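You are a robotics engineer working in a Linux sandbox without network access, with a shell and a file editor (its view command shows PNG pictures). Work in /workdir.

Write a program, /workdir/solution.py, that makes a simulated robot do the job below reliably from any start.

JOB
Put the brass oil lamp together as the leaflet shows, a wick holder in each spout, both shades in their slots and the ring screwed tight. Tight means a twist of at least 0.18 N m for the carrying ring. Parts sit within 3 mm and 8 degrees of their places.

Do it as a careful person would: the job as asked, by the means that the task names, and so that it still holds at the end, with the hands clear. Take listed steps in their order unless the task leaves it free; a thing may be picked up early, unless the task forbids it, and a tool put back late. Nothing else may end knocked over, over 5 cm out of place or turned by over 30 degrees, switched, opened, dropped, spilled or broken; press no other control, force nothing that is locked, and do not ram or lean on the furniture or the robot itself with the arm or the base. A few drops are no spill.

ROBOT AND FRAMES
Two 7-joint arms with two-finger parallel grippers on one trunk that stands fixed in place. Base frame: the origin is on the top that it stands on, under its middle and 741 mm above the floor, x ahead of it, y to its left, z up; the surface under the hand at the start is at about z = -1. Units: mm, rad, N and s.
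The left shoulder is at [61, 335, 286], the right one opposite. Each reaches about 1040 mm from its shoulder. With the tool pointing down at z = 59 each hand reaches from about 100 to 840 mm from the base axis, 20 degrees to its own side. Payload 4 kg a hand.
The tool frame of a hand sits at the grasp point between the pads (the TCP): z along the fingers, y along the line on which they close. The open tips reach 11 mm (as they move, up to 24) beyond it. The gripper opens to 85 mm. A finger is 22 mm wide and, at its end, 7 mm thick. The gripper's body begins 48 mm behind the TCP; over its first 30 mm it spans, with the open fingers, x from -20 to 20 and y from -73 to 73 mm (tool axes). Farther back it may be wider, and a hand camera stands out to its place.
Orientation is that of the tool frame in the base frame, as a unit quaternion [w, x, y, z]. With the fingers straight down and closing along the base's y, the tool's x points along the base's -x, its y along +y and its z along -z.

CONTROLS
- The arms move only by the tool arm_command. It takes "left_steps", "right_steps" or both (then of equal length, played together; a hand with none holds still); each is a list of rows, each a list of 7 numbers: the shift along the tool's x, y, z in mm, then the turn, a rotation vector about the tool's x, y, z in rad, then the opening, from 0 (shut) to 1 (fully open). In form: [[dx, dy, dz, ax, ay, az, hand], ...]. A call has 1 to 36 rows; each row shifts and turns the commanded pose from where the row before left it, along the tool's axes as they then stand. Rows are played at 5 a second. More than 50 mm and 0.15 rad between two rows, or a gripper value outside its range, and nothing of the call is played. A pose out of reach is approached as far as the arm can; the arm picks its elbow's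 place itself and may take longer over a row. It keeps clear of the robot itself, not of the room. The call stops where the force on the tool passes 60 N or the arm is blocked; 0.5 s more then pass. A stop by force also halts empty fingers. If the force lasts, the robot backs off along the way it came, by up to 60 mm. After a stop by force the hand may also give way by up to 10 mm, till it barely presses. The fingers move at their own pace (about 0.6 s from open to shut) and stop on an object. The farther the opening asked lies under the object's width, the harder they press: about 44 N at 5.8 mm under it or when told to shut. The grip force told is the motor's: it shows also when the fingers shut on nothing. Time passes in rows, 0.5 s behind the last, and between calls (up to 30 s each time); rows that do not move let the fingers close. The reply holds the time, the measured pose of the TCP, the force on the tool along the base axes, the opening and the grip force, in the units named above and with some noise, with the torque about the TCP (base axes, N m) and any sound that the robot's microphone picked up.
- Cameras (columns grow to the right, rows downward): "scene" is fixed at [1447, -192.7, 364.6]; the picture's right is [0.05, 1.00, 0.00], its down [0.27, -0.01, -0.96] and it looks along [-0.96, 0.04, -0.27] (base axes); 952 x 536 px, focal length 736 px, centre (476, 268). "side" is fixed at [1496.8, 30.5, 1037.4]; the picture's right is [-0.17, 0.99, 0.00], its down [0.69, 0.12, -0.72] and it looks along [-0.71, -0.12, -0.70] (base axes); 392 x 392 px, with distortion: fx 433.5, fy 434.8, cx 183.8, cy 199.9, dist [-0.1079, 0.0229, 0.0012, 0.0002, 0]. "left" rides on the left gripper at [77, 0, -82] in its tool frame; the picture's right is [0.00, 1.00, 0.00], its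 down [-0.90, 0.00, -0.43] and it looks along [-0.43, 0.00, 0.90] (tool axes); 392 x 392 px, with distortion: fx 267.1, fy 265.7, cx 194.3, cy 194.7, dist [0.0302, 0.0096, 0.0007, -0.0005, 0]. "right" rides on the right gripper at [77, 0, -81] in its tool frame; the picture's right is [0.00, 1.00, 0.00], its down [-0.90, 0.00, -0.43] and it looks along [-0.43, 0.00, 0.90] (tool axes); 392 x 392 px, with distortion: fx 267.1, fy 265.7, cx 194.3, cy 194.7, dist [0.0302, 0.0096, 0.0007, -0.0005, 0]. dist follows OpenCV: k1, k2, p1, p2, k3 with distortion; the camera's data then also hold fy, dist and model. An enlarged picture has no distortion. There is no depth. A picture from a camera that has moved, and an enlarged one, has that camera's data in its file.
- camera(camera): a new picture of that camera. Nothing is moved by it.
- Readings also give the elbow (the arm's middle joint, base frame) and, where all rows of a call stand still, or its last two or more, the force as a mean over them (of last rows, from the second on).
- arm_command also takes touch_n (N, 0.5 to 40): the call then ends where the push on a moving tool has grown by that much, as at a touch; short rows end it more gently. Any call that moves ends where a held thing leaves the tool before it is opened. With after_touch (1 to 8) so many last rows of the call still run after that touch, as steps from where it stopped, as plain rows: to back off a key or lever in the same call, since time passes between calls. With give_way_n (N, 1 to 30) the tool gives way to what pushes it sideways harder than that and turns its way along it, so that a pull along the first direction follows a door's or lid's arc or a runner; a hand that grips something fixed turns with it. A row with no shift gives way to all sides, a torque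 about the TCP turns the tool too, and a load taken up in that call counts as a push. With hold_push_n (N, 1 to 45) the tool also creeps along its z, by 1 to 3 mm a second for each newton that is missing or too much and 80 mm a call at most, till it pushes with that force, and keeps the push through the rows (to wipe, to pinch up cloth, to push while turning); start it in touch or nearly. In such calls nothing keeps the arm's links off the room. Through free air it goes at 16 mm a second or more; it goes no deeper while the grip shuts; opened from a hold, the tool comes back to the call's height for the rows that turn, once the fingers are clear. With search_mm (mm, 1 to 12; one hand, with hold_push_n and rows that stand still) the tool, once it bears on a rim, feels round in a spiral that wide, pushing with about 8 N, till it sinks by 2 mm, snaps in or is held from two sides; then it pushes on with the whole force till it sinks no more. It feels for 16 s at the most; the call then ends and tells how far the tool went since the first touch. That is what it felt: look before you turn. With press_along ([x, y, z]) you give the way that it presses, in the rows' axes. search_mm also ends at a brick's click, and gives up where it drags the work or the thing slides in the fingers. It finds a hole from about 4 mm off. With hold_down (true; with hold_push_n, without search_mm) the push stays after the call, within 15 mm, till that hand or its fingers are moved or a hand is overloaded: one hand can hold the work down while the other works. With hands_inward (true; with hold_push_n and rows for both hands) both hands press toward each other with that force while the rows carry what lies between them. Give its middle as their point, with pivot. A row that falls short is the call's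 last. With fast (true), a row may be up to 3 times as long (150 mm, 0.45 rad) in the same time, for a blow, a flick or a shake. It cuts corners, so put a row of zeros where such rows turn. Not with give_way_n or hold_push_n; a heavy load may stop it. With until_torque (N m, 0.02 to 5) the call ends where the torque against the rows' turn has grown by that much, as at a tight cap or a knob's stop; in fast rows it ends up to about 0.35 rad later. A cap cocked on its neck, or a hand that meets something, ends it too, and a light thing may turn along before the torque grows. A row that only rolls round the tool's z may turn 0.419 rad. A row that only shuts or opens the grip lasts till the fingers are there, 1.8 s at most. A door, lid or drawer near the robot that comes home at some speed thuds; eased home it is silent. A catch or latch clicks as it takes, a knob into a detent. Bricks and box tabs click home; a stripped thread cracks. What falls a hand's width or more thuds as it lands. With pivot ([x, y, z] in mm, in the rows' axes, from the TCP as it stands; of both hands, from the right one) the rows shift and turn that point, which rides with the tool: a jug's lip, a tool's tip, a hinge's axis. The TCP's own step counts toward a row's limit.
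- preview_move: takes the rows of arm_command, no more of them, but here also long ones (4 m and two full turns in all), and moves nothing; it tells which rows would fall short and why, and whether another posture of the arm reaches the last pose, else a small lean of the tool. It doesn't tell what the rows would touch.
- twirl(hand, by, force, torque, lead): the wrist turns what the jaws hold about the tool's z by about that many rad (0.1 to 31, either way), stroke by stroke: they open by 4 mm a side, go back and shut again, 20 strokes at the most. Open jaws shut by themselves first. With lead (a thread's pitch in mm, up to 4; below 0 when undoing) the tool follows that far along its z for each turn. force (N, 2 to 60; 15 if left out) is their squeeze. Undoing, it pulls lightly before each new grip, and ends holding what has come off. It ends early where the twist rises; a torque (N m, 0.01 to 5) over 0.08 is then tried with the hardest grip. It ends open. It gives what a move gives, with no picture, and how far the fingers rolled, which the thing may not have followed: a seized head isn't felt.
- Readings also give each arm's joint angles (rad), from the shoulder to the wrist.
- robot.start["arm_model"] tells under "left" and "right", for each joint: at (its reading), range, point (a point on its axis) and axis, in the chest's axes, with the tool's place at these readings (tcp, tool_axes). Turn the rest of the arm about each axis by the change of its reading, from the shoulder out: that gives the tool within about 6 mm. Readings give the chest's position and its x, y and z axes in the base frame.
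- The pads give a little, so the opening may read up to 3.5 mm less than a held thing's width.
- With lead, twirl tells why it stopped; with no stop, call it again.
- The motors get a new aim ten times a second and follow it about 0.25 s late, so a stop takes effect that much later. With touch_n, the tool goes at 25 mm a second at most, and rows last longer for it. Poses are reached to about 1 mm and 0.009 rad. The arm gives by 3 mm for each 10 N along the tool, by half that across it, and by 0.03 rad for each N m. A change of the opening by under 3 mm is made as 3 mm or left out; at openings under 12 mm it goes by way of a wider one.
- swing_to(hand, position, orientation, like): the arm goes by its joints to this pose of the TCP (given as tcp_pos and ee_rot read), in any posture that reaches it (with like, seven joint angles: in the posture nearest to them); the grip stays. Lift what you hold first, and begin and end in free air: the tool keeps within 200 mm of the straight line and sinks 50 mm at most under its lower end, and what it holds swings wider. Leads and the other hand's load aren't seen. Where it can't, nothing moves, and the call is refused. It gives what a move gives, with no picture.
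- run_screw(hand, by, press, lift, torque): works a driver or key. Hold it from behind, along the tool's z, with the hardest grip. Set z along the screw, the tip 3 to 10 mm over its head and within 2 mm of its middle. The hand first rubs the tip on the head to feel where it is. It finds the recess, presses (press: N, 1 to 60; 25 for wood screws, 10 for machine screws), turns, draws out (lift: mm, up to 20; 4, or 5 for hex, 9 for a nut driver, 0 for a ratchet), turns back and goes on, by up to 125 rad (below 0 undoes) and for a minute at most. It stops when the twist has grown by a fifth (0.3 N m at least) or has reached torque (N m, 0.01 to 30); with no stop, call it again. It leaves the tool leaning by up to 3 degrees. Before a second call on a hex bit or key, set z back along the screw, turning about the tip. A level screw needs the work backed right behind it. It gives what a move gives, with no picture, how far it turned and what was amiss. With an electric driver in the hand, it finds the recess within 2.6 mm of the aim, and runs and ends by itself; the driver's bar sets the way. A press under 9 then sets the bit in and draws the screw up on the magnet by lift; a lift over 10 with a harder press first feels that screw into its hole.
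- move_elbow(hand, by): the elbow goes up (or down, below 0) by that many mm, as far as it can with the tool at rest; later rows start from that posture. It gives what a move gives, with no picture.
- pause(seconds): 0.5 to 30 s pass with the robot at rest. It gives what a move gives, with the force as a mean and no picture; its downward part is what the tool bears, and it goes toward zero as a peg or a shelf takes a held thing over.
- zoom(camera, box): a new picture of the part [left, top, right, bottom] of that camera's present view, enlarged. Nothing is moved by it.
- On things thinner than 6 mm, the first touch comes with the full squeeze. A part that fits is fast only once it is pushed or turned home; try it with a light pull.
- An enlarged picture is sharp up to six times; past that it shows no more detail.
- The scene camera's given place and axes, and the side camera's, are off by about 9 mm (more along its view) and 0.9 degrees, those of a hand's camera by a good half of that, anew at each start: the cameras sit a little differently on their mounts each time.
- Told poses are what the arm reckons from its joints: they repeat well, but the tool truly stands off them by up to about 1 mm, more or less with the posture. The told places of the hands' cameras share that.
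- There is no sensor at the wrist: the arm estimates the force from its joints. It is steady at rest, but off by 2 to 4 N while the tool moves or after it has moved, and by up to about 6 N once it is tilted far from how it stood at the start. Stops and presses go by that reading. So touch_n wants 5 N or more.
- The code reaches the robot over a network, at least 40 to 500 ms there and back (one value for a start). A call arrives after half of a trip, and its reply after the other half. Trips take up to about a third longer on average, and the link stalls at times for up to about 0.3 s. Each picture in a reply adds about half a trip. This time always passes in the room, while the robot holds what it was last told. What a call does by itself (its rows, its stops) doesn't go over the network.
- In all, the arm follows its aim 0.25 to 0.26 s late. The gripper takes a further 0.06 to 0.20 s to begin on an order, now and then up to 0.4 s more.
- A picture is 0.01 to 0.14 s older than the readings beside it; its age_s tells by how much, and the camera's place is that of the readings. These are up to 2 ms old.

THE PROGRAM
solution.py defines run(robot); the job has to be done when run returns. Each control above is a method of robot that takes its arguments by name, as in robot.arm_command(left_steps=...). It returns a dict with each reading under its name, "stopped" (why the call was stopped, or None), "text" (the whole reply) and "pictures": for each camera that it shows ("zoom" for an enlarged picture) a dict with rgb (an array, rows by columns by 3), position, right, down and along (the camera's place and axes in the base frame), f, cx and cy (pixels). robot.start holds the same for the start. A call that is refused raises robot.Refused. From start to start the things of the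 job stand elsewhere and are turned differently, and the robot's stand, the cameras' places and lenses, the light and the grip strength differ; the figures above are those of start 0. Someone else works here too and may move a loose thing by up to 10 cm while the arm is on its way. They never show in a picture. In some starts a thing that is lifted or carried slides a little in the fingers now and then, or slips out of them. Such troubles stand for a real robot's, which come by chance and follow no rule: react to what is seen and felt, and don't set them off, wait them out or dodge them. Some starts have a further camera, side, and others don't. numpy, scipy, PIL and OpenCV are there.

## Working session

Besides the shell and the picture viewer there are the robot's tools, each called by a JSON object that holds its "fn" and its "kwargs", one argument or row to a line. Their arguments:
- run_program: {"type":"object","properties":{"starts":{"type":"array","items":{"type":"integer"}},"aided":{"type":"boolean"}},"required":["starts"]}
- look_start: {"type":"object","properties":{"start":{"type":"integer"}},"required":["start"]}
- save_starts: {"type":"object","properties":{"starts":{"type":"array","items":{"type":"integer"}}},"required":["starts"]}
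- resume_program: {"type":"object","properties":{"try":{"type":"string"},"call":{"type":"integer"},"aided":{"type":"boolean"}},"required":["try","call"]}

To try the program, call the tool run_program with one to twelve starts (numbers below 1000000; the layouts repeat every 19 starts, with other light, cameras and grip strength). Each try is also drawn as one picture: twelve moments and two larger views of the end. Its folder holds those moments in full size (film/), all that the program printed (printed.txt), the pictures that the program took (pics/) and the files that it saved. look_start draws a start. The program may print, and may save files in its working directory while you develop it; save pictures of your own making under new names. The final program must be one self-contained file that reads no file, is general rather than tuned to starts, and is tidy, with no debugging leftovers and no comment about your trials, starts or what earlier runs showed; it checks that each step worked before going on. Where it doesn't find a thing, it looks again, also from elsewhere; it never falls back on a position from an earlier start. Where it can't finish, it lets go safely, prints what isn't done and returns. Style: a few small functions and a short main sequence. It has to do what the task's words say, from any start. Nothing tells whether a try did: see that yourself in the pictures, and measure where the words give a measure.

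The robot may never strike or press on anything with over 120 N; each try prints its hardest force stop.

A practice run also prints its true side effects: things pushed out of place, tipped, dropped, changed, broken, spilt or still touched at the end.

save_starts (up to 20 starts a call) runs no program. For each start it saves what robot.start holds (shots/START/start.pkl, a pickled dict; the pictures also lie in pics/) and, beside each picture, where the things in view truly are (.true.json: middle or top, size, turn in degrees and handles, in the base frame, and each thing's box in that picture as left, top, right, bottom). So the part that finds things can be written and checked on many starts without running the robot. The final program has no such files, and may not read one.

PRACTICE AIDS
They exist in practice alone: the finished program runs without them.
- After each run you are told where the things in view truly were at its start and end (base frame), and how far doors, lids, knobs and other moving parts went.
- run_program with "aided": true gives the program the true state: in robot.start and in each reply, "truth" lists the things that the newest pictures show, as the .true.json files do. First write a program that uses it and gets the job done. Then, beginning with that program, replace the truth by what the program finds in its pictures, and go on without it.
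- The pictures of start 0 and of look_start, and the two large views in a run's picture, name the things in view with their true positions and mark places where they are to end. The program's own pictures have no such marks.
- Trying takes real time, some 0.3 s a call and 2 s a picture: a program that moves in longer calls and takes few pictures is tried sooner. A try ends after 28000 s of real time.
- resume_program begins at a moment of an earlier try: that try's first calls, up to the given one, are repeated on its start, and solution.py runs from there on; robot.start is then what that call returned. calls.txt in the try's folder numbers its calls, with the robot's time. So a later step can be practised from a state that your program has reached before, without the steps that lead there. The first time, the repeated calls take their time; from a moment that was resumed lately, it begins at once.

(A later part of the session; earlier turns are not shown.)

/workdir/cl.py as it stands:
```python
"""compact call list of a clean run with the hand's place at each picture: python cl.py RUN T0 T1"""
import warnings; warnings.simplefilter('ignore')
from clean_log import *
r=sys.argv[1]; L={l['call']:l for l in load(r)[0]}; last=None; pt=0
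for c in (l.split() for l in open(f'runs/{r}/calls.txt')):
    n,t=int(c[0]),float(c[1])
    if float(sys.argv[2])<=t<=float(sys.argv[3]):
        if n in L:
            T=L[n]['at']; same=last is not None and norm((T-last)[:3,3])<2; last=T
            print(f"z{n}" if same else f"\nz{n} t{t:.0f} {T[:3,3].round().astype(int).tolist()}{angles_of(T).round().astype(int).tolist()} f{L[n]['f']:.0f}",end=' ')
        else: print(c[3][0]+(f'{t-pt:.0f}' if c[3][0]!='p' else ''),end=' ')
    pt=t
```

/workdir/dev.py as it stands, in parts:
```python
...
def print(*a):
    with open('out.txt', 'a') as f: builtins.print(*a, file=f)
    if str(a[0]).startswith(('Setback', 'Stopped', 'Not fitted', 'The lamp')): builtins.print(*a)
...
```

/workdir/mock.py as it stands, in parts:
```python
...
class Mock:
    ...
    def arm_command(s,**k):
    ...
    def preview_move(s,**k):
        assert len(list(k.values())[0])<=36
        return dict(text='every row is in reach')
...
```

{"fn": "run_program", "kwargs": {
  "starts": [117,118,119,121,122,123,124,125,126,127,131,133]
}}

```text
start 117: the program ran to its end; ended at 1047 s after 820 calls; force stops 0; side effects: none; picture: runs/045_start117/film.png
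truly, at the start (base frame, mm): lamp foot middle [544.0, -43.0, 99.0], turned 71.0 degrees; vase turning middle [419.0, -270.0, 15.0], turned -141.0 degrees; ball turning middle [497.0, -217.0, 4.0], turned -152.0 degrees; oil font middle [664.0, -387.0, 12.0], turned -113.0 degrees; wick holder middle [263.0, -41.0, 12.0], turned 31.0 degrees; wick holder middle [152.0, 162.0, 12.0], turned 36.0 degrees; wick holder middle [310.0, 241.0, 12.0], turned 160.0 degrees; wick holder middle [248.0, -111.0, 12.0], turned 125.0 degrees; font cover middle [784.0, -130.0, 1.0], turned 174.0 degrees; shade arm middle [696.0, -262.0, 0.0], turned 127.0 degrees; lamp shade middle [340.0, 40.0, 33.0], turned 175.0 degrees; lamp shade middle [269.0, 46.0, 33.0], turned 175.0 degrees; spool turning middle [367.0, -88.0, 14.0], turned 163.0 degrees; wooden collar middle [376.0, 104.0, 0.0], turned -136.0 degrees; carrying ring middle [192.0, 248.0, 2.0], turned -83.0 degrees; oil lamp leaflet middle [447.0, -476.0, 127.0], turned 142.0 degrees
truly, at the end (base frame, mm): lamp foot middle [544.0, -43.0, 99.0], turned 71.0 degrees; vase turning middle [545.0, -43.0, 37.0], turned -143.0 degrees; ball turning middle [545.0, -44.0, 68.0], turned -156.0 degrees; oil font middle [544.0, -43.0, 96.0], turned -109.0 degrees; wick holder middle [488.0, -70.0, 114.0], turned 28.0 degrees; wick holder middle [516.0, 13.0, 114.0], turned 16.0 degrees; wick holder middle [599.0, -15.0, 114.0], turned 173.0 degrees; wick holder middle [572.0, -98.0, 114.0], turned 110.0 degrees; font cover middle [543.0, -43.0, 121.0], turned 171.0 degrees; shade arm middle [544.0, -43.0, 134.0], turned -109.0 degrees; lamp shade middle [521.0, -112.0, 163.0], turned -109.0 degrees; lamp shade middle [568.0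, 24.0, 163.0], turned -108.0 degrees; spool turning middle [543.0, -43.0, 160.0], turned 144.0 degrees; wooden collar middle [544.0, -43.0, 186.0], turned -141.0 degrees; carrying ring middle [544.0, -43.0, 219.0], turned 8.0 degrees; oil lamp leaflet middle [447.0, -476.0, 127.0], turned 142.0 degrees
Setback: the font is no longer there.
The lamp is put together.

start 118: the program ran to its end; ended at 1049 s after 833 calls; force stops 0; side effects: none; picture: runs/045_start118/film.png
truly, at the start (base frame, mm): lamp foot middle [557.0, -281.0, 103.0], turned -157.0 degrees; vase turning middle [699.0, -213.0, 19.0], turned -97.0 degrees; ball turning middle [502.0, 5.0, 8.0], turned -21.0 degrees; oil font middle [716.0, -464.0, 16.0], turned -3.0 degrees; wick holder middle [301.0, 122.0, 16.0], turned -168.0 degrees; wick holder middle [364.0, 100.0, 16.0], turned 22.0 degrees; wick holder middle [290.0, -168.0, 16.0], turned -8.0 degrees; wick holder middle [378.0, 154.0, 16.0], turned -70.0 degrees; font cover middle [365.0, -244.0, 5.0], turned -177.0 degrees; shade arm middle [848.0, -279.0, 4.0], turned 154.0 degrees; lamp shade middle [258.0, 21.0, 37.0], turned 130.0 degrees; lamp shade middle [211.0, 76.0, 37.0], turned 130.0 degrees; spool turning middle [449.0, -69.0, 18.0], turned -60.0 degrees; wooden collar middle [257.0, 196.0, 4.0], turned -56.0 degrees; carrying ring middle [390.0, -135.0, 6.0], turned -76.0 degrees; oil lamp leaflet middle [358.0, -496.0, 130.0], turned 145.0 degrees
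truly, at the end (base frame, mm): lamp foot middle [558.0, -280.0, 103.0], turned -157.0 degrees; vase turning middle [557.0, -279.0, 40.0], turned -114.0 degrees; ball turning middle [558.0, -281.0, 71.0], turned 1.0 degrees; oil font middle [558.0, -280.0, 99.0], turned 23.0 degrees; wick holder middle [581.0, -222.0, 118.0], turned -158.0 degrees; wick holder middle [615.0, -304.0, 118.0], turned 18.0 degrees; wick holder middle [535.0, -337.0, 118.0], turned -18.0 degrees; wick holder middle [500.0, -256.0, 118.0], turned -70.0 degrees; font cover middle [557.0, -280.0, 124.0], turned 176.0 degrees; shade arm middle [557.0, -280.0, 137.0], turned -157.0 degrees; lamp shade middle [490.0, -308.0, 167.0], turned 23.0 degrees; lamp shade middle [623.0, -253.0, 167.0], turned -157.0 degrees; spool turning middle [558.0, -280.0, 163.0], turned -54.0 degrees; wooden collar middle [558.0, -280.0, 189.0], turned -49.0 degrees; carrying ring middle [558.0, -280.0, 223.0], turned -36.0 degrees; oil lamp leaflet middle [358.0, -496.0, 130.0], turned 145.0 degrees
The lamp is put together.

start 119: the program ran to its end; ended at 1197 s after 815 calls; force stops 0; side effects: none; picture: runs/045_start119/film.png
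truly, at the start (base frame, mm): lamp foot middle [352.0, -408.0, 103.0], turned 26.0 degrees; vase turning middle [586.0, -523.0, 19.0], turned -96.0 degrees; ball turning middle [102.0, -152.0, 8.0], turned 19.0 degrees; oil font middle [486.0, -599.0, 16.0], turned 46.0 degrees; wick holder middle [322.0, 24.0, 16.0], turned 111.0 degrees; wick holder middle [348.0, 77.0, 16.0], turned -30.0 degrees; wick holder middle [481.0, -149.0, 16.0], turned 84.0 degrees; wick holder middle [395.0, 83.0, 16.0], turned -155.0 degrees; font cover middle [357.0, -95.0, 5.0], turned -9.0 degrees; shade arm middle [478.0, -249.0, 4.0], turned 114.0 degrees; lamp shade middle [223.0, 22.0, 37.0], turned 129.0 degrees; lamp shade middle [177.0, 77.0, 37.0], turned 129.0 degrees; spool turning middle [384.0, -199.0, 18.0], turned -28.0 degrees; wooden collar middle [109.0, -210.0, 4.0], turned -134.0 degrees; carrying ring middle [290.0, 151.0, 6.0], turned -10.0 degrees; oil lamp leaflet middle [203.0, -593.0, 130.0], turned 125.0 degrees
truly, at the end (base frame, mm): lamp foot middle [352.0, -410.0, 103.0], turned 26.0 degrees; vase turning middle [353.0, -411.0, 41.0], turned -112.0 degrees; ball turning middle [353.0, -410.0, 72.0], turned 60.0 degrees; oil font middle [352.0, -410.0, 100.0], turned 27.0 degrees; wick holder middle [332.0, -469.0, 118.0], turned 102.0 degrees; wick holder middle [412.0, -430.0, 118.0], turned -32.0 degrees; wick holder middle [293.0, -391.0, 118.0], turned 77.0 degrees; wick holder middle [372.0, -351.0, 118.0], turned 169.0 degrees; font cover middle [353.0, -409.0, 125.0], turned 2.0 degrees; shade arm middle [353.0, -410.0, 138.0], turned 26.0 degrees; lamp shade middle [287.0, -441.0, 167.0], turned -154.0 degrees; lamp shade middle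 [417.0, -378.0, 167.0], turned 27.0 degrees; spool turning middle [353.0, -409.0, 164.0], turned -31.0 degrees; wooden collar middle [353.0, -410.0, 190.0], turned -123.0 degrees; carrying ring middle [352.0, -410.0, 223.0], turned -24.0 degrees; oil lamp leaflet middle [203.0, -593.0, 130.0], turned 125.0 degrees
Setback: the left hand did not get through.
The lamp is put together.

start 121: the program ran to its end; ended at 1170 s after 769 calls; force stops 0; side effects: none; picture: runs/045_start121/film.png
truly, at the start (base frame, mm): lamp foot middle [535.0, -120.0, 102.0], turned -65.0 degrees; vase turning middle [361.0, -16.0, 18.0], turned -75.0 degrees; ball turning middle [394.0, 64.0, 7.0], turned 101.0 degrees; oil font middle [666.0, -237.0, 15.0], turned -150.0 degrees; wick holder middle [66.0, 40.0, 16.0], turned 30.0 degrees; wick holder middle [222.0, 67.0, 16.0], turned 63.0 degrees; wick holder middle [319.0, 74.0, 16.0], turned 77.0 degrees; wick holder middle [213.0, -52.0, 16.0], turned -129.0 degrees; font cover middle [467.0, 149.0, 4.0], turned 89.0 degrees; shade arm middle [578.0, -363.0, 3.0], turned -62.0 degrees; lamp shade middle [253.0, 142.0, 37.0], turned 138.0 degrees; lamp shade middle [199.0, 190.0, 37.0], turned 138.0 degrees; spool turning middle [405.0, -71.0, 17.0], turned 25.0 degrees; wooden collar middle [88.0, 242.0, 3.0], turned -8.0 degrees; carrying ring middle [364.0, 166.0, 5.0], turned -29.0 degrees; oil lamp leaflet middle [415.0, -500.0, 130.0], turned 141.0 degrees
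truly, at the end (base frame, mm): lamp foot middle [535.0, -121.0, 102.0], turned -65.0 degrees; vase turning middle [535.0, -122.0, 40.0], turned -92.0 degrees; ball turning middle [535.0, -121.0, 71.0], turned 127.0 degrees; oil font middle [535.0, -120.0, 99.0], turned -66.0 degrees; wick holder middle [556.0, -63.0, 118.0], turned 54.0 degrees; wick holder middle [592.0, -142.0, 118.0], turned 87.0 degrees; font cover middle [535.0, -120.0, 124.0], turned 113.0 degrees; shade arm middle [536.0, -121.0, 137.0], turned -66.0 degrees; lamp shade middle [507.0, -55.0, 166.0], turned 114.0 degrees; lamp shade middle [565.0, -186.0, 166.0], turned 114.0 degrees; spool turning middle [535.0, -121.0, 163.0], turned 19.0 degrees; wooden collar middle [535.0, -120.0, 189.0], turned -28.0 degrees; carrying ring middle [535.0, -121.0, 222.0], turned -110.0 degrees; oil lamp leaflet middle [415.0, -500.0, 130.0], turned 141.0 degrees
The lamp is put together.

start 122: the program ran to its end; ended at 3590 s after 3662 calls; force stops 0; side effects: lamp wick0 on the floor; picture: runs/045_start122/film.png
truly, at the start (base frame, mm): lamp foot middle [402.0, -162.0, 97.0], turned 32.0 degrees; vase turning middle [278.0, -62.0, 13.0], turned -128.0 degrees; ball turning middle [236.0, 174.0, 2.0], turned 150.0 degrees; oil font middle [548.0, -296.0, 10.0], turned 167.0 degrees; wick holder middle [448.0, 46.0, 11.0], turned -101.0 degrees; wick holder middle [73.0, -4.0, 11.0], turned -162.0 degrees; wick holder middle [415.0, 104.0, 11.0], turned -1.0 degrees; wick holder middle [293.0, -251.0, 11.0], turned 12.0 degrees; font cover middle [533.0, -58.0, -1.0], turned -14.0 degrees; shade arm middle [682.0, -465.0, -2.0], turned -29.0 degrees; lamp shade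 middle [230.0, 23.0, 32.0], turned 116.0 degrees; lamp shade middle [198.0, 88.0, 32.0], turned 116.0 degrees; spool turning middle [420.0, -3.0, 12.0], turned -171.0 degrees; wooden collar middle [371.0, 80.0, -2.0], turned -60.0 degrees; carrying ring middle [295.0, 123.0, 0.0], turned -29.0 degrees; oil lamp leaflet middle [349.0, -548.0, 125.0], turned 142.0 degrees
truly, at the end (base frame, mm): lamp foot middle [401.0, -162.0, 97.0], turned 32.0 degrees; vase turning middle [402.0, -162.0, 35.0], turned -99.0 degrees; ball turning middle [402.0, -162.0, 66.0], turned -179.0 degrees; oil font middle [401.0, -161.0, 94.0], turned -149.0 degrees; wick holder middle [280.0, -500.0, -740.0], turned -130.0 degrees; wick holder middle [416.0, -101.0, 113.0], turned 64.0 degrees; wick holder middle [454.0, -181.0, 116.0], turned -44.0 degrees; wick holder middle [341.0, -147.0, 112.0], turned 19.0 degrees; font cover middle [402.0, -162.0, 119.0], turned -43.0 degrees; shade arm middle [402.0, -162.0, 132.0], turned 32.0 degrees; lamp shade middle [341.0, -200.0, 161.0], turned 32.0 degrees; lamp shade middle [198.0, 88.0, 32.0], turned 116.0 degrees; spool turning middle [402.0, -162.0, 158.0], turned 176.0 degrees; wooden collar middle [402.0, -162.0, 184.0], turned -68.0 degrees; carrying ring middle [401.0, -162.0, 221.0], turned -10.0 degrees; oil lamp leaflet middle [349.0, -548.0, 125.0], turned 142.0 degrees
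Setback: the wick holder is not as it was.
Setback: the font cover is no longer there.
Setback: the font cover is not in the hand.
Setback: the right hand did not get through.
Not fitted: wick holder, wick holder, shade.

start 123: the program ran to its end; ended at 1160 s after 781 calls; force stops 0; side effects: none; picture: runs/045_start123/film.png
truly, at the start (base frame, mm): lamp foot middle [243.0, -117.0, 98.0], turned 139.0 degrees; vase turning middle [450.0, -96.0, 14.0], turned -39.0 degrees; ball turning middle [520.0, -168.0, 3.0], turned 24.0 degrees; oil font middle [582.0, -323.0, 11.0], turned 73.0 degrees; wick holder middle [360.0, 154.0, 12.0], turned 107.0 degrees; wick holder middle [277.0, 39.0, 12.0], turned -74.0 degrees; wick holder middle [261.0, 199.0, 12.0], turned 9.0 degrees; font cover middle [597.0, -149.0, 0.0], turned 82.0 degrees; shade arm middle [710.0, -245.0, -1.0], turned 155.0 degrees; lamp shade middle [242.0, 109.0, 33.0], turned 132.0 degrees; lamp shade middle [194.0, 163.0, 33.0], turned 132.0 degrees; spool turning middle [383.0, 116.0, 13.0], turned -148.0 degrees; wooden collar middle [475.0, -1.0, -1.0], turned -27.0 degrees; carrying ring middle [185.0, 284.0, 1.0], turned -146.0 degrees; oil lamp leaflet middle [422.0, -533.0, 126.0], turned 131.0 degrees
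truly, at the end (base frame, mm): lamp foot middle [241.0, -117.0, 98.0], turned 137.0 degrees; vase turning middle [241.0, -118.0, 36.0], turned -69.0 degrees; ball turning middle [241.0, -118.0, 67.0], turned -18.0 degrees; oil font middle [241.0, -117.0, 95.0], turned 136.0 degrees; wick holder middle [240.0, -55.0, 113.0], turned 105.0 degrees; wick holder middle [179.0, -119.0, 113.0], turned -54.0 degrees; wick holder middle [304.0, -115.0, 113.0], turned 11.0 degrees; wick holder middle [243.0, -179.0, 113.0], turned -84.0 degrees; font cover middle [241.0, -117.0, 120.0], turned 70.0 degrees; shade arm middle [242.0, -117.0, 133.0], turned 137.0 degrees; lamp shade middle [189.0, -67.0, 162.0], turned 137.0 degrees; lamp shade middle [295.0, -166.0, 162.0], turned 137.0 degrees; spool turning middle [242.0, -116.0, 159.0], turned -175.0 degrees; wooden collar middle [241.0, -117.0, 185.0], turned -25.0 degrees; carrying ring middle [241.0, -117.0, 218.0], turned 66.0 degrees; oil lamp leaflet middle [422.0, -533.0, 126.0], turned 131.0 degrees
The lamp is put together.

start 124: the program ran to its end; ended at 2269 s after 1530 calls; force stops 0; side effects: none; picture: runs/045_start124/film.png
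truly, at the start (base frame, mm): lamp foot middle [405.0, -79.0, 100.0], turned 84.0 degrees; vase turning middle [543.0, -289.0, 16.0], turned 145.0 degrees; ball turning middle [295.0, 26.0, 5.0], turned 114.0 degrees; oil font middle [671.0, -150.0, 13.0], turned 18.0 degrees; wick holder middle [508.0, -219.0, 14.0], turned -2.0 degrees; wick holder middle [352.0, 55.0, 14.0], turned 177.0 degrees; wick holder middle [286.0, -149.0, 14.0], turned -12.0 degrees; wick holder middle [235.0, 200.0, 14.0], turned 43.0 degrees; font cover middle [580.0, -11.0, 2.0], turned 60.0 degrees; shade arm middle [797.0, -222.0, 1.0], turned -103.0 degrees; lamp shade middle [202.0, 67.0, 35.0], turned 125.0 degrees; lamp shade middle [161.0, 126.0, 35.0], turned 125.0 degrees; spool turning middle [394.0, 128.0, 15.0], turned -91.0 degrees; wooden collar middle [250.0, -20.0, 1.0], turned 104.0 degrees; carrying ring middle [64.0, 215.0, 3.0], turned -57.0 degrees; oil lamp leaflet middle [398.0, -426.0, 128.0], turned 155.0 degrees
truly, at the end (base frame, mm): lamp foot middle [405.0, -78.0, 100.0], turned 84.0 degrees; vase turning middle [406.0, -79.0, 38.0], turned 121.0 degrees; ball turning middle [407.0, -79.0, 69.0], turned 79.0 degrees; oil font middle [405.0, -78.0, 97.0], turned 83.0 degrees; wick holder middle [367.0, -29.0, 116.0], turned 6.0 degrees; wick holder middle [444.0, -126.0, 116.0], turned 170.0 degrees; wick holder middle [454.0, -39.0, 116.0], turned -51.0 degrees; wick holder middle [356.0, -117.0, 116.0], turned 35.0 degrees; font cover middle [405.0, -77.0, 122.0], turned 68.0 degrees; shade arm middle [405.0, -79.0, 135.0], turned -96.0 degrees; lamp shade middle [202.0, 67.0, 35.0], turned 125.0 degrees; lamp shade middle [161.0, 126.0, 35.0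], turned 125.0 degrees; spool turning middle [405.0, -78.0, 161.0], turned -97.0 degrees; wooden collar middle [406.0, -78.0, 187.0], turned 98.0 degrees; carrying ring middle [405.0, -78.0, 220.0], turned -154.0 degrees; oil lamp leaflet middle [398.0, -426.0, 128.0], turned 155.0 degrees
Setback: the right hand did not get through.
Setback: the carrying ring does not sit in its place.
Not fitted: carrying ring, shade, shade.

start 125: the program ran to its end; ended at 1105 s after 792 calls; force stops 0; side effects: none; picture: runs/045_start125/film.png
truly, at the start (base frame, mm): lamp foot middle [360.0, -185.0, 104.0], turned -44.0 degrees; vase turning middle [521.0, -54.0, 20.0], turned -6.0 degrees; ball turning middle [307.0, 127.0, 9.0], turned -48.0 degrees; oil font middle [568.0, -262.0, 17.0], turned 118.0 degrees; wick holder middle [152.0, 226.0, 17.0], turned 129.0 degrees; wick holder middle [409.0, -41.0, 17.0], turned 172.0 degrees; wick holder middle [232.0, 194.0, 17.0], turned 138.0 degrees; wick holder middle [365.0, 164.0, 17.0], turned 34.0 degrees; font cover middle [622.0, -156.0, 6.0], turned -131.0 degrees; shade arm middle [745.0, -184.0, 5.0], turned 139.0 degrees; lamp shade middle [229.0, 90.0, 38.0], turned 151.0 degrees; lamp shade middle [166.0, 125.0, 38.0], turned 151.0 degrees; spool turning middle [301.0, -39.0, 19.0], turned -33.0 degrees; wooden collar middle [172.0, -174.0, 5.0], turned 138.0 degrees; carrying ring middle [388.0, 97.0, 7.0], turned 2.0 degrees; oil lamp leaflet middle [523.0, -511.0, 131.0], turned 140.0 degrees
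truly, at the end (base frame, mm): lamp foot middle [360.0, -185.0, 104.0], turned -49.0 degrees; vase turning middle [359.0, -185.0, 42.0], turned -28.0 degrees; ball turning middle [359.0, -184.0, 73.0], turned -19.0 degrees; oil font middle [360.0, -185.0, 101.0], turned 132.0 degrees; wick holder middle [298.0, -181.0, 119.0], turned 166.0 degrees; wick holder middle [357.0, -247.0, 119.0], turned 135.0 degrees; wick holder middle [364.0, -123.0, 119.0], turned 30.0 degrees; font cover middle [360.0, -185.0, 126.0], turned -137.0 degrees; shade arm middle [360.0, -184.0, 139.0], turned 132.0 degrees; lamp shade middle [313.0, -131.0, 168.0], turned 132.0 degrees; lamp shade middle [408.0, -238.0, 168.0], turned 132.0 degrees; spool turning middle [359.0, -184.0, 164.0], turned -52.0 degrees; wooden collar middle [360.0, -185.0, 190.0], turned 119.0 degrees; carrying ring middle [360.0, -185.0, 224.0], turned -115.0 degrees; oil lamp leaflet middle [523.0, -511.0, 131.0], turned 140.0 degrees
Setback: the font is no longer there.
The lamp is put together.

start 126: the program ran to its end; ended at 1270 s after 866 calls; force stops 0; side effects: none; picture: runs/045_start126/film.png
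truly, at the start (base frame, mm): lamp foot middle [429.0, -133.0, 98.0], turned 129.0 degrees; vase turning middle [593.0, -163.0, 14.0], turned -92.0 degrees; ball turning middle [341.0, -39.0, 3.0], turned -130.0 degrees; oil font middle [514.0, -301.0, 11.0], turned 73.0 degrees; wick holder middle [247.0, 158.0, 12.0], turned 153.0 degrees; wick holder middle [262.0, 235.0, 12.0], turned 163.0 degrees; wick holder middle [245.0, -45.0, 12.0], turned -132.0 degrees; wick holder middle [322.0, -101.0, 12.0], turned -42.0 degrees; font cover middle [706.0, -280.0, 0.0], turned 47.0 degrees; shade arm middle [565.0, -411.0, -1.0], turned 43.0 degrees; lamp shade middle [389.0, 80.0, 33.0], turned 131.0 degrees; lamp shade middle [342.0, 134.0, 33.0], turned 131.0 degrees; spool turning middle [345.0, -288.0, 13.0], turned -173.0 degrees; wooden collar middle [124.0, 255.0, -1.0], turned 79.0 degrees; carrying ring middle [177.0, 126.0, 1.0], turned 62.0 degrees; oil lamp leaflet middle [299.0, -520.0, 126.0], turned 133.0 degrees
truly, at the end (base frame, mm): lamp foot middle [429.0, -132.0, 98.0], turned 129.0 degrees; vase turning middle [430.0, -132.0, 36.0], turned 157.0 degrees; ball turning middle [429.0, -131.0, 67.0], turned -136.0 degrees; oil font middle [430.0, -132.0, 95.0], turned 129.0 degrees; wick holder middle [368.0, -126.0, 114.0], turned 150.0 degrees; wick holder middle [436.0, -70.0, 114.0], turned 176.0 degrees; wick holder middle [424.0, -194.0, 114.0], turned -138.0 degrees; wick holder middle [491.0, -138.0, 114.0], turned -21.0 degrees; font cover middle [429.0, -131.0, 120.0], turned 57.0 degrees; shade arm middle [429.0, -132.0, 133.0], turned 129.0 degrees; lamp shade middle [385.0, -76.0, 163.0], turned 129.0 degrees; lamp shade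 middle [474.0, -187.0, 163.0], turned 129.0 degrees; spool turning middle [429.0, -133.0, 159.0], turned -179.0 degrees; wooden collar middle [429.0, -133.0, 185.0], turned 73.0 degrees; carrying ring middle [429.0, -132.0, 218.0], turned 73.0 degrees; oil lamp leaflet middle [299.0, -520.0, 126.0], turned 133.0 degrees
Setback: the vase is not in the hand.
Setback: the vase is not in the hand.
The lamp is put together.

start 127: the simulator could not run this start; take another

start 131: the program ran to its end; ended at 1114 s after 864 calls; force stops 0; side effects: none; picture: runs/045_start131/film.png
truly, at the start (base frame, mm): lamp foot middle [270.0, -77.0, 95.0], turned 159.0 degrees; vase turning middle [361.0, -193.0, 11.0], turned -48.0 degrees; ball turning middle [423.0, -156.0, 0.0], turned 62.0 degrees; oil font middle [643.0, -335.0, 8.0], turned 124.0 degrees; wick holder middle [39.0, 229.0, 9.0], turned 168.0 degrees; wick holder middle [413.0, -51.0, 9.0], turned -90.0 degrees; wick holder middle [153.0, 221.0, 9.0], turned 96.0 degrees; wick holder middle [336.0, 182.0, 9.0], turned 4.0 degrees; font cover middle [491.0, -242.0, -3.0], turned 45.0 degrees; shade arm middle [642.0, -120.0, -4.0], turned -6.0 degrees; lamp shade middle [191.0, 111.0, 30.0], turned 136.0 degrees; lamp shade middle [139.0, 161.0, 30.0], turned 136.0 degrees; spool turning middle [485.0, -37.0, 10.0], turned -138.0 degrees; wooden collar middle [152.0, 318.0, -4.0], turned -70.0 degrees; carrying ring middle [291.0, 213.0, -2.0], turned 146.0 degrees; oil lamp leaflet middle [424.0, -469.0, 123.0], turned 146.0 degrees
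truly, at the end (base frame, mm): lamp foot middle [270.0, -77.0, 95.0], turned 159.0 degrees; vase turning middle [270.0, -77.0, 33.0], turned -49.0 degrees; ball turning middle [271.0, -75.0, 64.0], turned 65.0 degrees; oil font middle [270.0, -77.0, 92.0], turned 158.0 degrees; wick holder middle [294.0, -134.0, 111.0], turned 162.0 degrees; wick holder middle [328.0, -53.0, 111.0], turned -132.0 degrees; wick holder middle [247.0, -20.0, 111.0], turned 117.0 degrees; wick holder middle [213.0, -101.0, 111.0], turned -22.0 degrees; font cover middle [269.0, -77.0, 117.0], turned 54.0 degrees; shade arm middle [270.0, -77.0, 130.0], turned -22.0 degrees; lamp shade middle [204.0, -50.0, 160.0], turned 158.0 degrees; lamp shade middle [337.0, -103.0, 160.0], turned 159.0 degrees; spool turning middle [270.0, -76.0, 156.0], turned -145.0 degrees; wooden collar middle [271.0, -76.0, 182.0], turned -77.0 degrees; carrying ring middle [270.0, -77.0, 215.0], turned 101.0 degrees; oil lamp leaflet middle [424.0, -469.0, 123.0], turned 146.0 degrees
Setback: the wick holder is not in the hand.
The lamp is put together.

start 133: the program ran to its end; ended at 1272 s after 772 calls; force stops 0; side effects: none; picture: runs/045_start133/film.png
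truly, at the start (base frame, mm): lamp foot middle [407.0, -155.0, 100.0], turned 144.0 degrees; vase turning middle [583.0, -25.0, 16.0], turned 152.0 degrees; ball turning middle [317.0, -40.0, 5.0], turned -113.0 degrees; oil font middle [690.0, -364.0, 13.0], turned -143.0 degrees; wick holder middle [161.0, -184.0, 14.0], turned -129.0 degrees; wick holder middle [537.0, -231.0, 14.0], turned -129.0 degrees; wick holder middle [459.0, 63.0, 14.0], turned -48.0 degrees; wick holder middle [330.0, -213.0, 14.0], turned 72.0 degrees; font cover middle [440.0, 6.0, 2.0], turned -46.0 degrees; shade arm middle [816.0, -222.0, 1.0], turned -7.0 degrees; lamp shade middle [279.0, 65.0, 35.0], turned 164.0 degrees; lamp shade middle [210.0, 85.0, 35.0], turned 164.0 degrees; spool turning middle [300.0, 143.0, 15.0], turned -132.0 degrees; wooden collar middle [82.0, -39.0, 1.0], turned 155.0 degrees; carrying ring middle [388.0, 69.0, 3.0], turned -34.0 degrees; oil lamp leaflet middle [563.0, -509.0, 128.0], turned 147.0 degrees
truly, at the end (base frame, mm): lamp foot middle [407.0, -154.0, 100.0], turned 144.0 degrees; vase turning middle [407.0, -154.0, 38.0], turned 146.0 degrees; ball turning middle [408.0, -155.0, 69.0], turned -134.0 degrees; oil font middle [408.0, -155.0, 97.0], turned 144.0 degrees; wick holder middle [398.0, -93.0, 116.0], turned -130.0 degrees; wick holder middle [346.0, -165.0, 116.0], turned -137.0 degrees; wick holder middle [418.0, -216.0, 116.0], turned -36.0 degrees; wick holder middle [469.0, -144.0, 116.0], turned -55.0 degrees; font cover middle [407.0, -155.0, 122.0], turned -67.0 degrees; shade arm middle [407.0, -155.0, 135.0], turned -36.0 degrees; lamp shade middle [348.0, -112.0, 165.0], turned 145.0 degrees; lamp shade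 middle [465.0, -196.0, 165.0], turned 144.0 degrees; spool turning middle [407.0, -154.0, 161.0], turned -139.0 degrees; wooden collar middle [407.0, -155.0, 187.0], turned -135.0 degrees; carrying ring middle [407.0, -154.0, 220.0], turned -90.0 degrees; oil lamp leaflet middle [563.0, -509.0, 128.0], turned 147.0 degrees
The lamp is put together.
```

```bash
cd /workdir; for s in 124 122; do echo "## $s"; python cl.py 045_start$s 600 1500 | awk '{l[NR]=$0; if(length($0)>170&&!k)k=NR} END{for(i=k-3;i<=k+3;i++)print l[i]}'; done
```

```text
## 124
z664 t960 [444, -67, 377][-14, 27] f271 p a2 
z667 t963 [184, -266, 378][11, -4] f271 z668 z669 z670 p p p a3 p a3 p a2 
z679 t976 [297, 148, 120][-15, 0] f552 p a1 p a3 a1 a3 p p a2 p a2 p a2 
z693 t994 [406, -95, 280][84, 0] f701 z694 p a2 a2 a1 a2 a4 a1 a3 a3 a1 a2 a6 a1 a3 a3 a1 a2 a6 a1 a3 a3 a1 a2 a8 a1 a3 a3 a1 a1 a5 a1 a3 a3 a1 a1 a5 a1 a3 a3 a1 a1 a5 a1 a3 a3 a1 a2 a5 a1 a3 a3 a1 a1 a4 a1 a1 a2 a1 a1 a2 a1 a1 a2 a1 a2 a1 p a2 p p a3 a1 
z767 t1154 [403, -81, 357][13, 0] f271 z768 z769 p p a3 a1 
z774 t1160 [534, -82, 357][27, 15] f271 z775 z776 z777 p p a3 p a1 a1 
z784 t1171 [376, 45, 356][50, 15] f271 z785 z786 p p a3 p a1 a1 
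## 122
z602 t770 [561, -163, 60][90, 56] f535 p a2 p a3 a1 a2 p p a2 p a1 p a1 p a1 p a2 m2 p a1 m1 
z624 t790 [487, 0, 53][150, -45] f676 p a2 a3 a1 p a2 m2 p p p a2 m2 p a2 p a2 p a1 
z643 t809 [501, -12, 121][60, 0] f557 p a1 p a2 a1 a2 p p a3 p a2 
z655 t822 [393, -170, 279][31, 0] f706 z656 p a1 a1 a2 a2 a3 a1 a1 a3 a1 a1 a1 a1 a1 a3 a1 a2 a1 a1 a1 a3 a1 a1 a1 a1 a1 a2 a1 a2 a1 a1 a1 a2 a1 a1 a1 a1 a1 a2 a1 a1 a1 a1 a1 a2 a1 a1 a1 a1 a1 a2 a1 a2 a1 a1 a1 a2 a1 a1 a1 a1 a1 a2 a1 a2 a1 a1 a1 a2 a1 a1 a1 a1 a1 a2 a1 a1 a1 a1 a1 a2 a1 a1 a1 a1 a1 a2 a1 a2 a1 a1 a1 a2 a1 a1 a1 a1 a1 a2 a1 a1 a1 a1 a1 a2 a1 a1 a1 a1 a1 a2 a1 a2 a1 a1 a1 a2 a1 a1 a1 a1 a1 a3 a1 a1 a1 a1 a1 a3 a1 a2 a1 a1 a1 a3 a1 a1 a1 a1 a1 a3 a1 a2 a1 a1 a1 a3 a1 a1 a1 p p p p p p p p p p p p p p p p p p p p p p p p p p p p p p p p p p p p p p p p p p p p p p p p p p p p p p p p p p p p p p p p p p p p p p p p p p p p p p p p p p p p p p p p p p p p p p p p p p p p p p p p p p p p p p p p p p p p p p p p p p p p p p p p p p p p p p p p p p p p p p p p p p p p p p p p p p p a2 m1 p p p p p p p p p p p p a3 a1 
z978 t1028 [344, -218, 360][-43, -1] f271 z979 z980 p p a2 p a3 p a1 a1 
z989 t1036 [362, 21, 360][50, 15] f1086 p p a3 p a1 a1 
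z996 t1041 [204, 148, 360][73, 15] f1098 p p a3 p a1 a1 
```

```bash
cd /workdir && sed -n 657,668p runs/045_start122/calls.txt | tr '\n' ';'; echo; sed -n 746,762p runs/045_start124/calls.txt | tr '\n' ';'; cat > solution.py <<'EOF'
def run(robot):
    def show(r): print([l for l in r["text"].split("\n") if not l.startswith(("left", "chest"))])
    show(robot.start)
    print(robot.preview_move(right_steps=[[0, 0, 0, 0, 0, 0.3, 0]] * 3)["text"][:400])
    print(robot.preview_move(right_steps=[[0, 0, -30, 0, 0, 0, 0]] * 2)["text"][:400])
    show(robot.arm_command(right_steps=[[0, 0, 0, 0, 0, 0.17, 0]]))
EOF
```

```text
657 823.9 s preview_move;658 825.3 s arm_command;659 826.1 s arm_command;660 827.8 s arm_command;661 829.4 s arm_command;662 832.1 s arm_command;663 832.8 s arm_command;664 833.8 s arm_command;665 836.4 s arm_command;666 837.1 s arm_command;667 838.5 s arm_command;668 839.4 s arm_command;
746 1125.3 s arm_command;747 1126.6 s arm_command;748 1130.5 s arm_command;749 1131.4 s arm_command;750 1132.5 s arm_command;751 1134.9 s arm_command;752 1135.8 s arm_command;753 1137.1 s arm_command;754 1139.0 s arm_command;755 1140.0 s arm_command;756 1141.1 s arm_command;757 1143.5 s arm_command;758 1144.4 s arm_command;759 1145.9 s arm_command;760 1147.0 s arm_command;761 1147.2 s preview_move;762 1149.3 s arm_command;
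```

{"fn": "resume_program", "kwargs": {
  "try": "045_start122",
  "call": 662
}}

```text
start 122: the program ran to its end; ended at 833 s after 3 calls; force stops 0; side effects: lamp ring is still touched; picture: runs/046_start122/film.png
truly, at the start (base frame, mm): lamp foot middle [402.0, -162.0, 97.0], turned 32.0 degrees; vase turning middle [278.0, -62.0, 13.0], turned -128.0 degrees; ball turning middle [236.0, 174.0, 2.0], turned 150.0 degrees; oil font middle [548.0, -296.0, 10.0], turned 167.0 degrees; wick holder middle [448.0, 46.0, 11.0], turned -101.0 degrees; wick holder middle [73.0, -4.0, 11.0], turned -162.0 degrees; wick holder middle [415.0, 104.0, 11.0], turned -1.0 degrees; wick holder middle [293.0, -251.0, 11.0], turned 12.0 degrees; font cover middle [533.0, -58.0, -1.0], turned -14.0 degrees; shade arm middle [682.0, -465.0, -2.0], turned -29.0 degrees; lamp shade middle [230.0, 23.0, 32.0], turned 116.0 degrees; lamp shade middle [198.0, 88.0, 32.0], turned 116.0 degrees; spool turning middle [420.0, -3.0, 12.0], turned -171.0 degrees; wooden collar middle [371.0, 80.0, -2.0], turned -60.0 degrees; carrying ring middle [295.0, 123.0, 0.0], turned -29.0 degrees; oil lamp leaflet middle [349.0, -548.0, 125.0], turned 142.0 degrees
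truly, at the end (base frame, mm): lamp foot middle [402.0, -162.0, 97.0], turned 32.0 degrees; vase turning middle [403.0, -162.0, 35.0], turned -99.0 degrees; ball turning middle [403.0, -162.0, 66.0], turned -180.0 degrees; oil font middle [402.0, -161.0, 94.0], turned -149.0 degrees; wick holder middle [418.0, -101.0, 112.0], turned -93.0 degrees; wick holder middle [387.0, -221.0, 113.0], turned 106.0 degrees; wick holder middle [463.0, -177.0, 113.0], turned -18.0 degrees; wick holder middle [342.0, -145.0, 113.0], turned -6.0 degrees; font cover middle [402.0, -162.0, 119.0], turned -43.0 degrees; shade arm middle [403.0, -161.0, 132.0], turned 32.0 degrees; lamp shade middle [230.0, 23.0, 32.0], turned 116.0 degrees; lamp shade middle [198.0, 88.0, 32.0], turned 116.0 degrees; spool turning middle [402.0, -161.0, 158.0], turned 175.0 degrees; wooden collar middle [402.0, -161.0, 184.0], turned -74.0 degrees; carrying ring middle [402.0, -162.0, 221.0], turned -42.0 degrees; shade block middle [214.0, 56.0, 0.0], turned 116.0 degrees
['t: 832.1', 'right_tcp_pos: [404.0, -162.5, 247.0]', 'right_ee_rot: [0.0, 0.934, -0.358, -0.003]', 'right_ft_force: [-2.7, -3.0, 5.0]', 'right_moment: [-0.27, 0.26, 0.07]', 'right_grip_width: 6.8', 'right_grip_force: 43.6', 'right_joint angles: [1.241, 1.213, 2.159, 1.805, 2.108, -2.012, -3.079]', 'right_elbow: [202.1, 40.2, 428.0]', 'right hand out of reach, approached as far as the arm can: row 4 (row 4: joint 6, 7 at its end (1 is at the shoulder); short by 0.0 mm and 0.122 rad)', "right joints allow a turn about the tool's z of: [0.0, -6.283]"]
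right hand would fall short: row 1, 2, 3 (row 1: joint 6, 7 at its end (1 is at the shoulder); short by 1.0 mm and 0.314 rad; another posture of the arm reaches the last pose)
right hand would fall short: row 1, 2 (row 1: joint 6, 7 at its end (1 is at the shoulder); short by 28.0 mm and 0.0 rad; another posture of the arm reaches the last pose)
['t: 832.9', 'right_tcp_pos: [404.0, -162.5, 247.0]', 'right_ee_rot: [0.0, 0.933, -0.359, -0.002]', 'right_ft_force: [-1.9, -2.9, 4.6]', 'right_moment: [-0.24, 0.32, 0.07]', 'right_grip_width: 6.8', 'right_grip_force: 43.6', 'right_joint angles: [1.223, 1.241, 2.19, 1.805, 2.094, -2.053, -3.056]', 'right_elbow: [211.0, 41.1, 416.8]', 'right hand out of reach, approached as far as the arm can: row 1 (row 1: joint 6, 7 at its end (1 is at the shoulder); short by 1.0 mm and 0.175 rad)', "right joints allow a turn about the tool's z of: [0.0, -6.283]"]
```

```bash
cd /workdir && cp versions/v27.py solution.py
```

```text
(no output)
```

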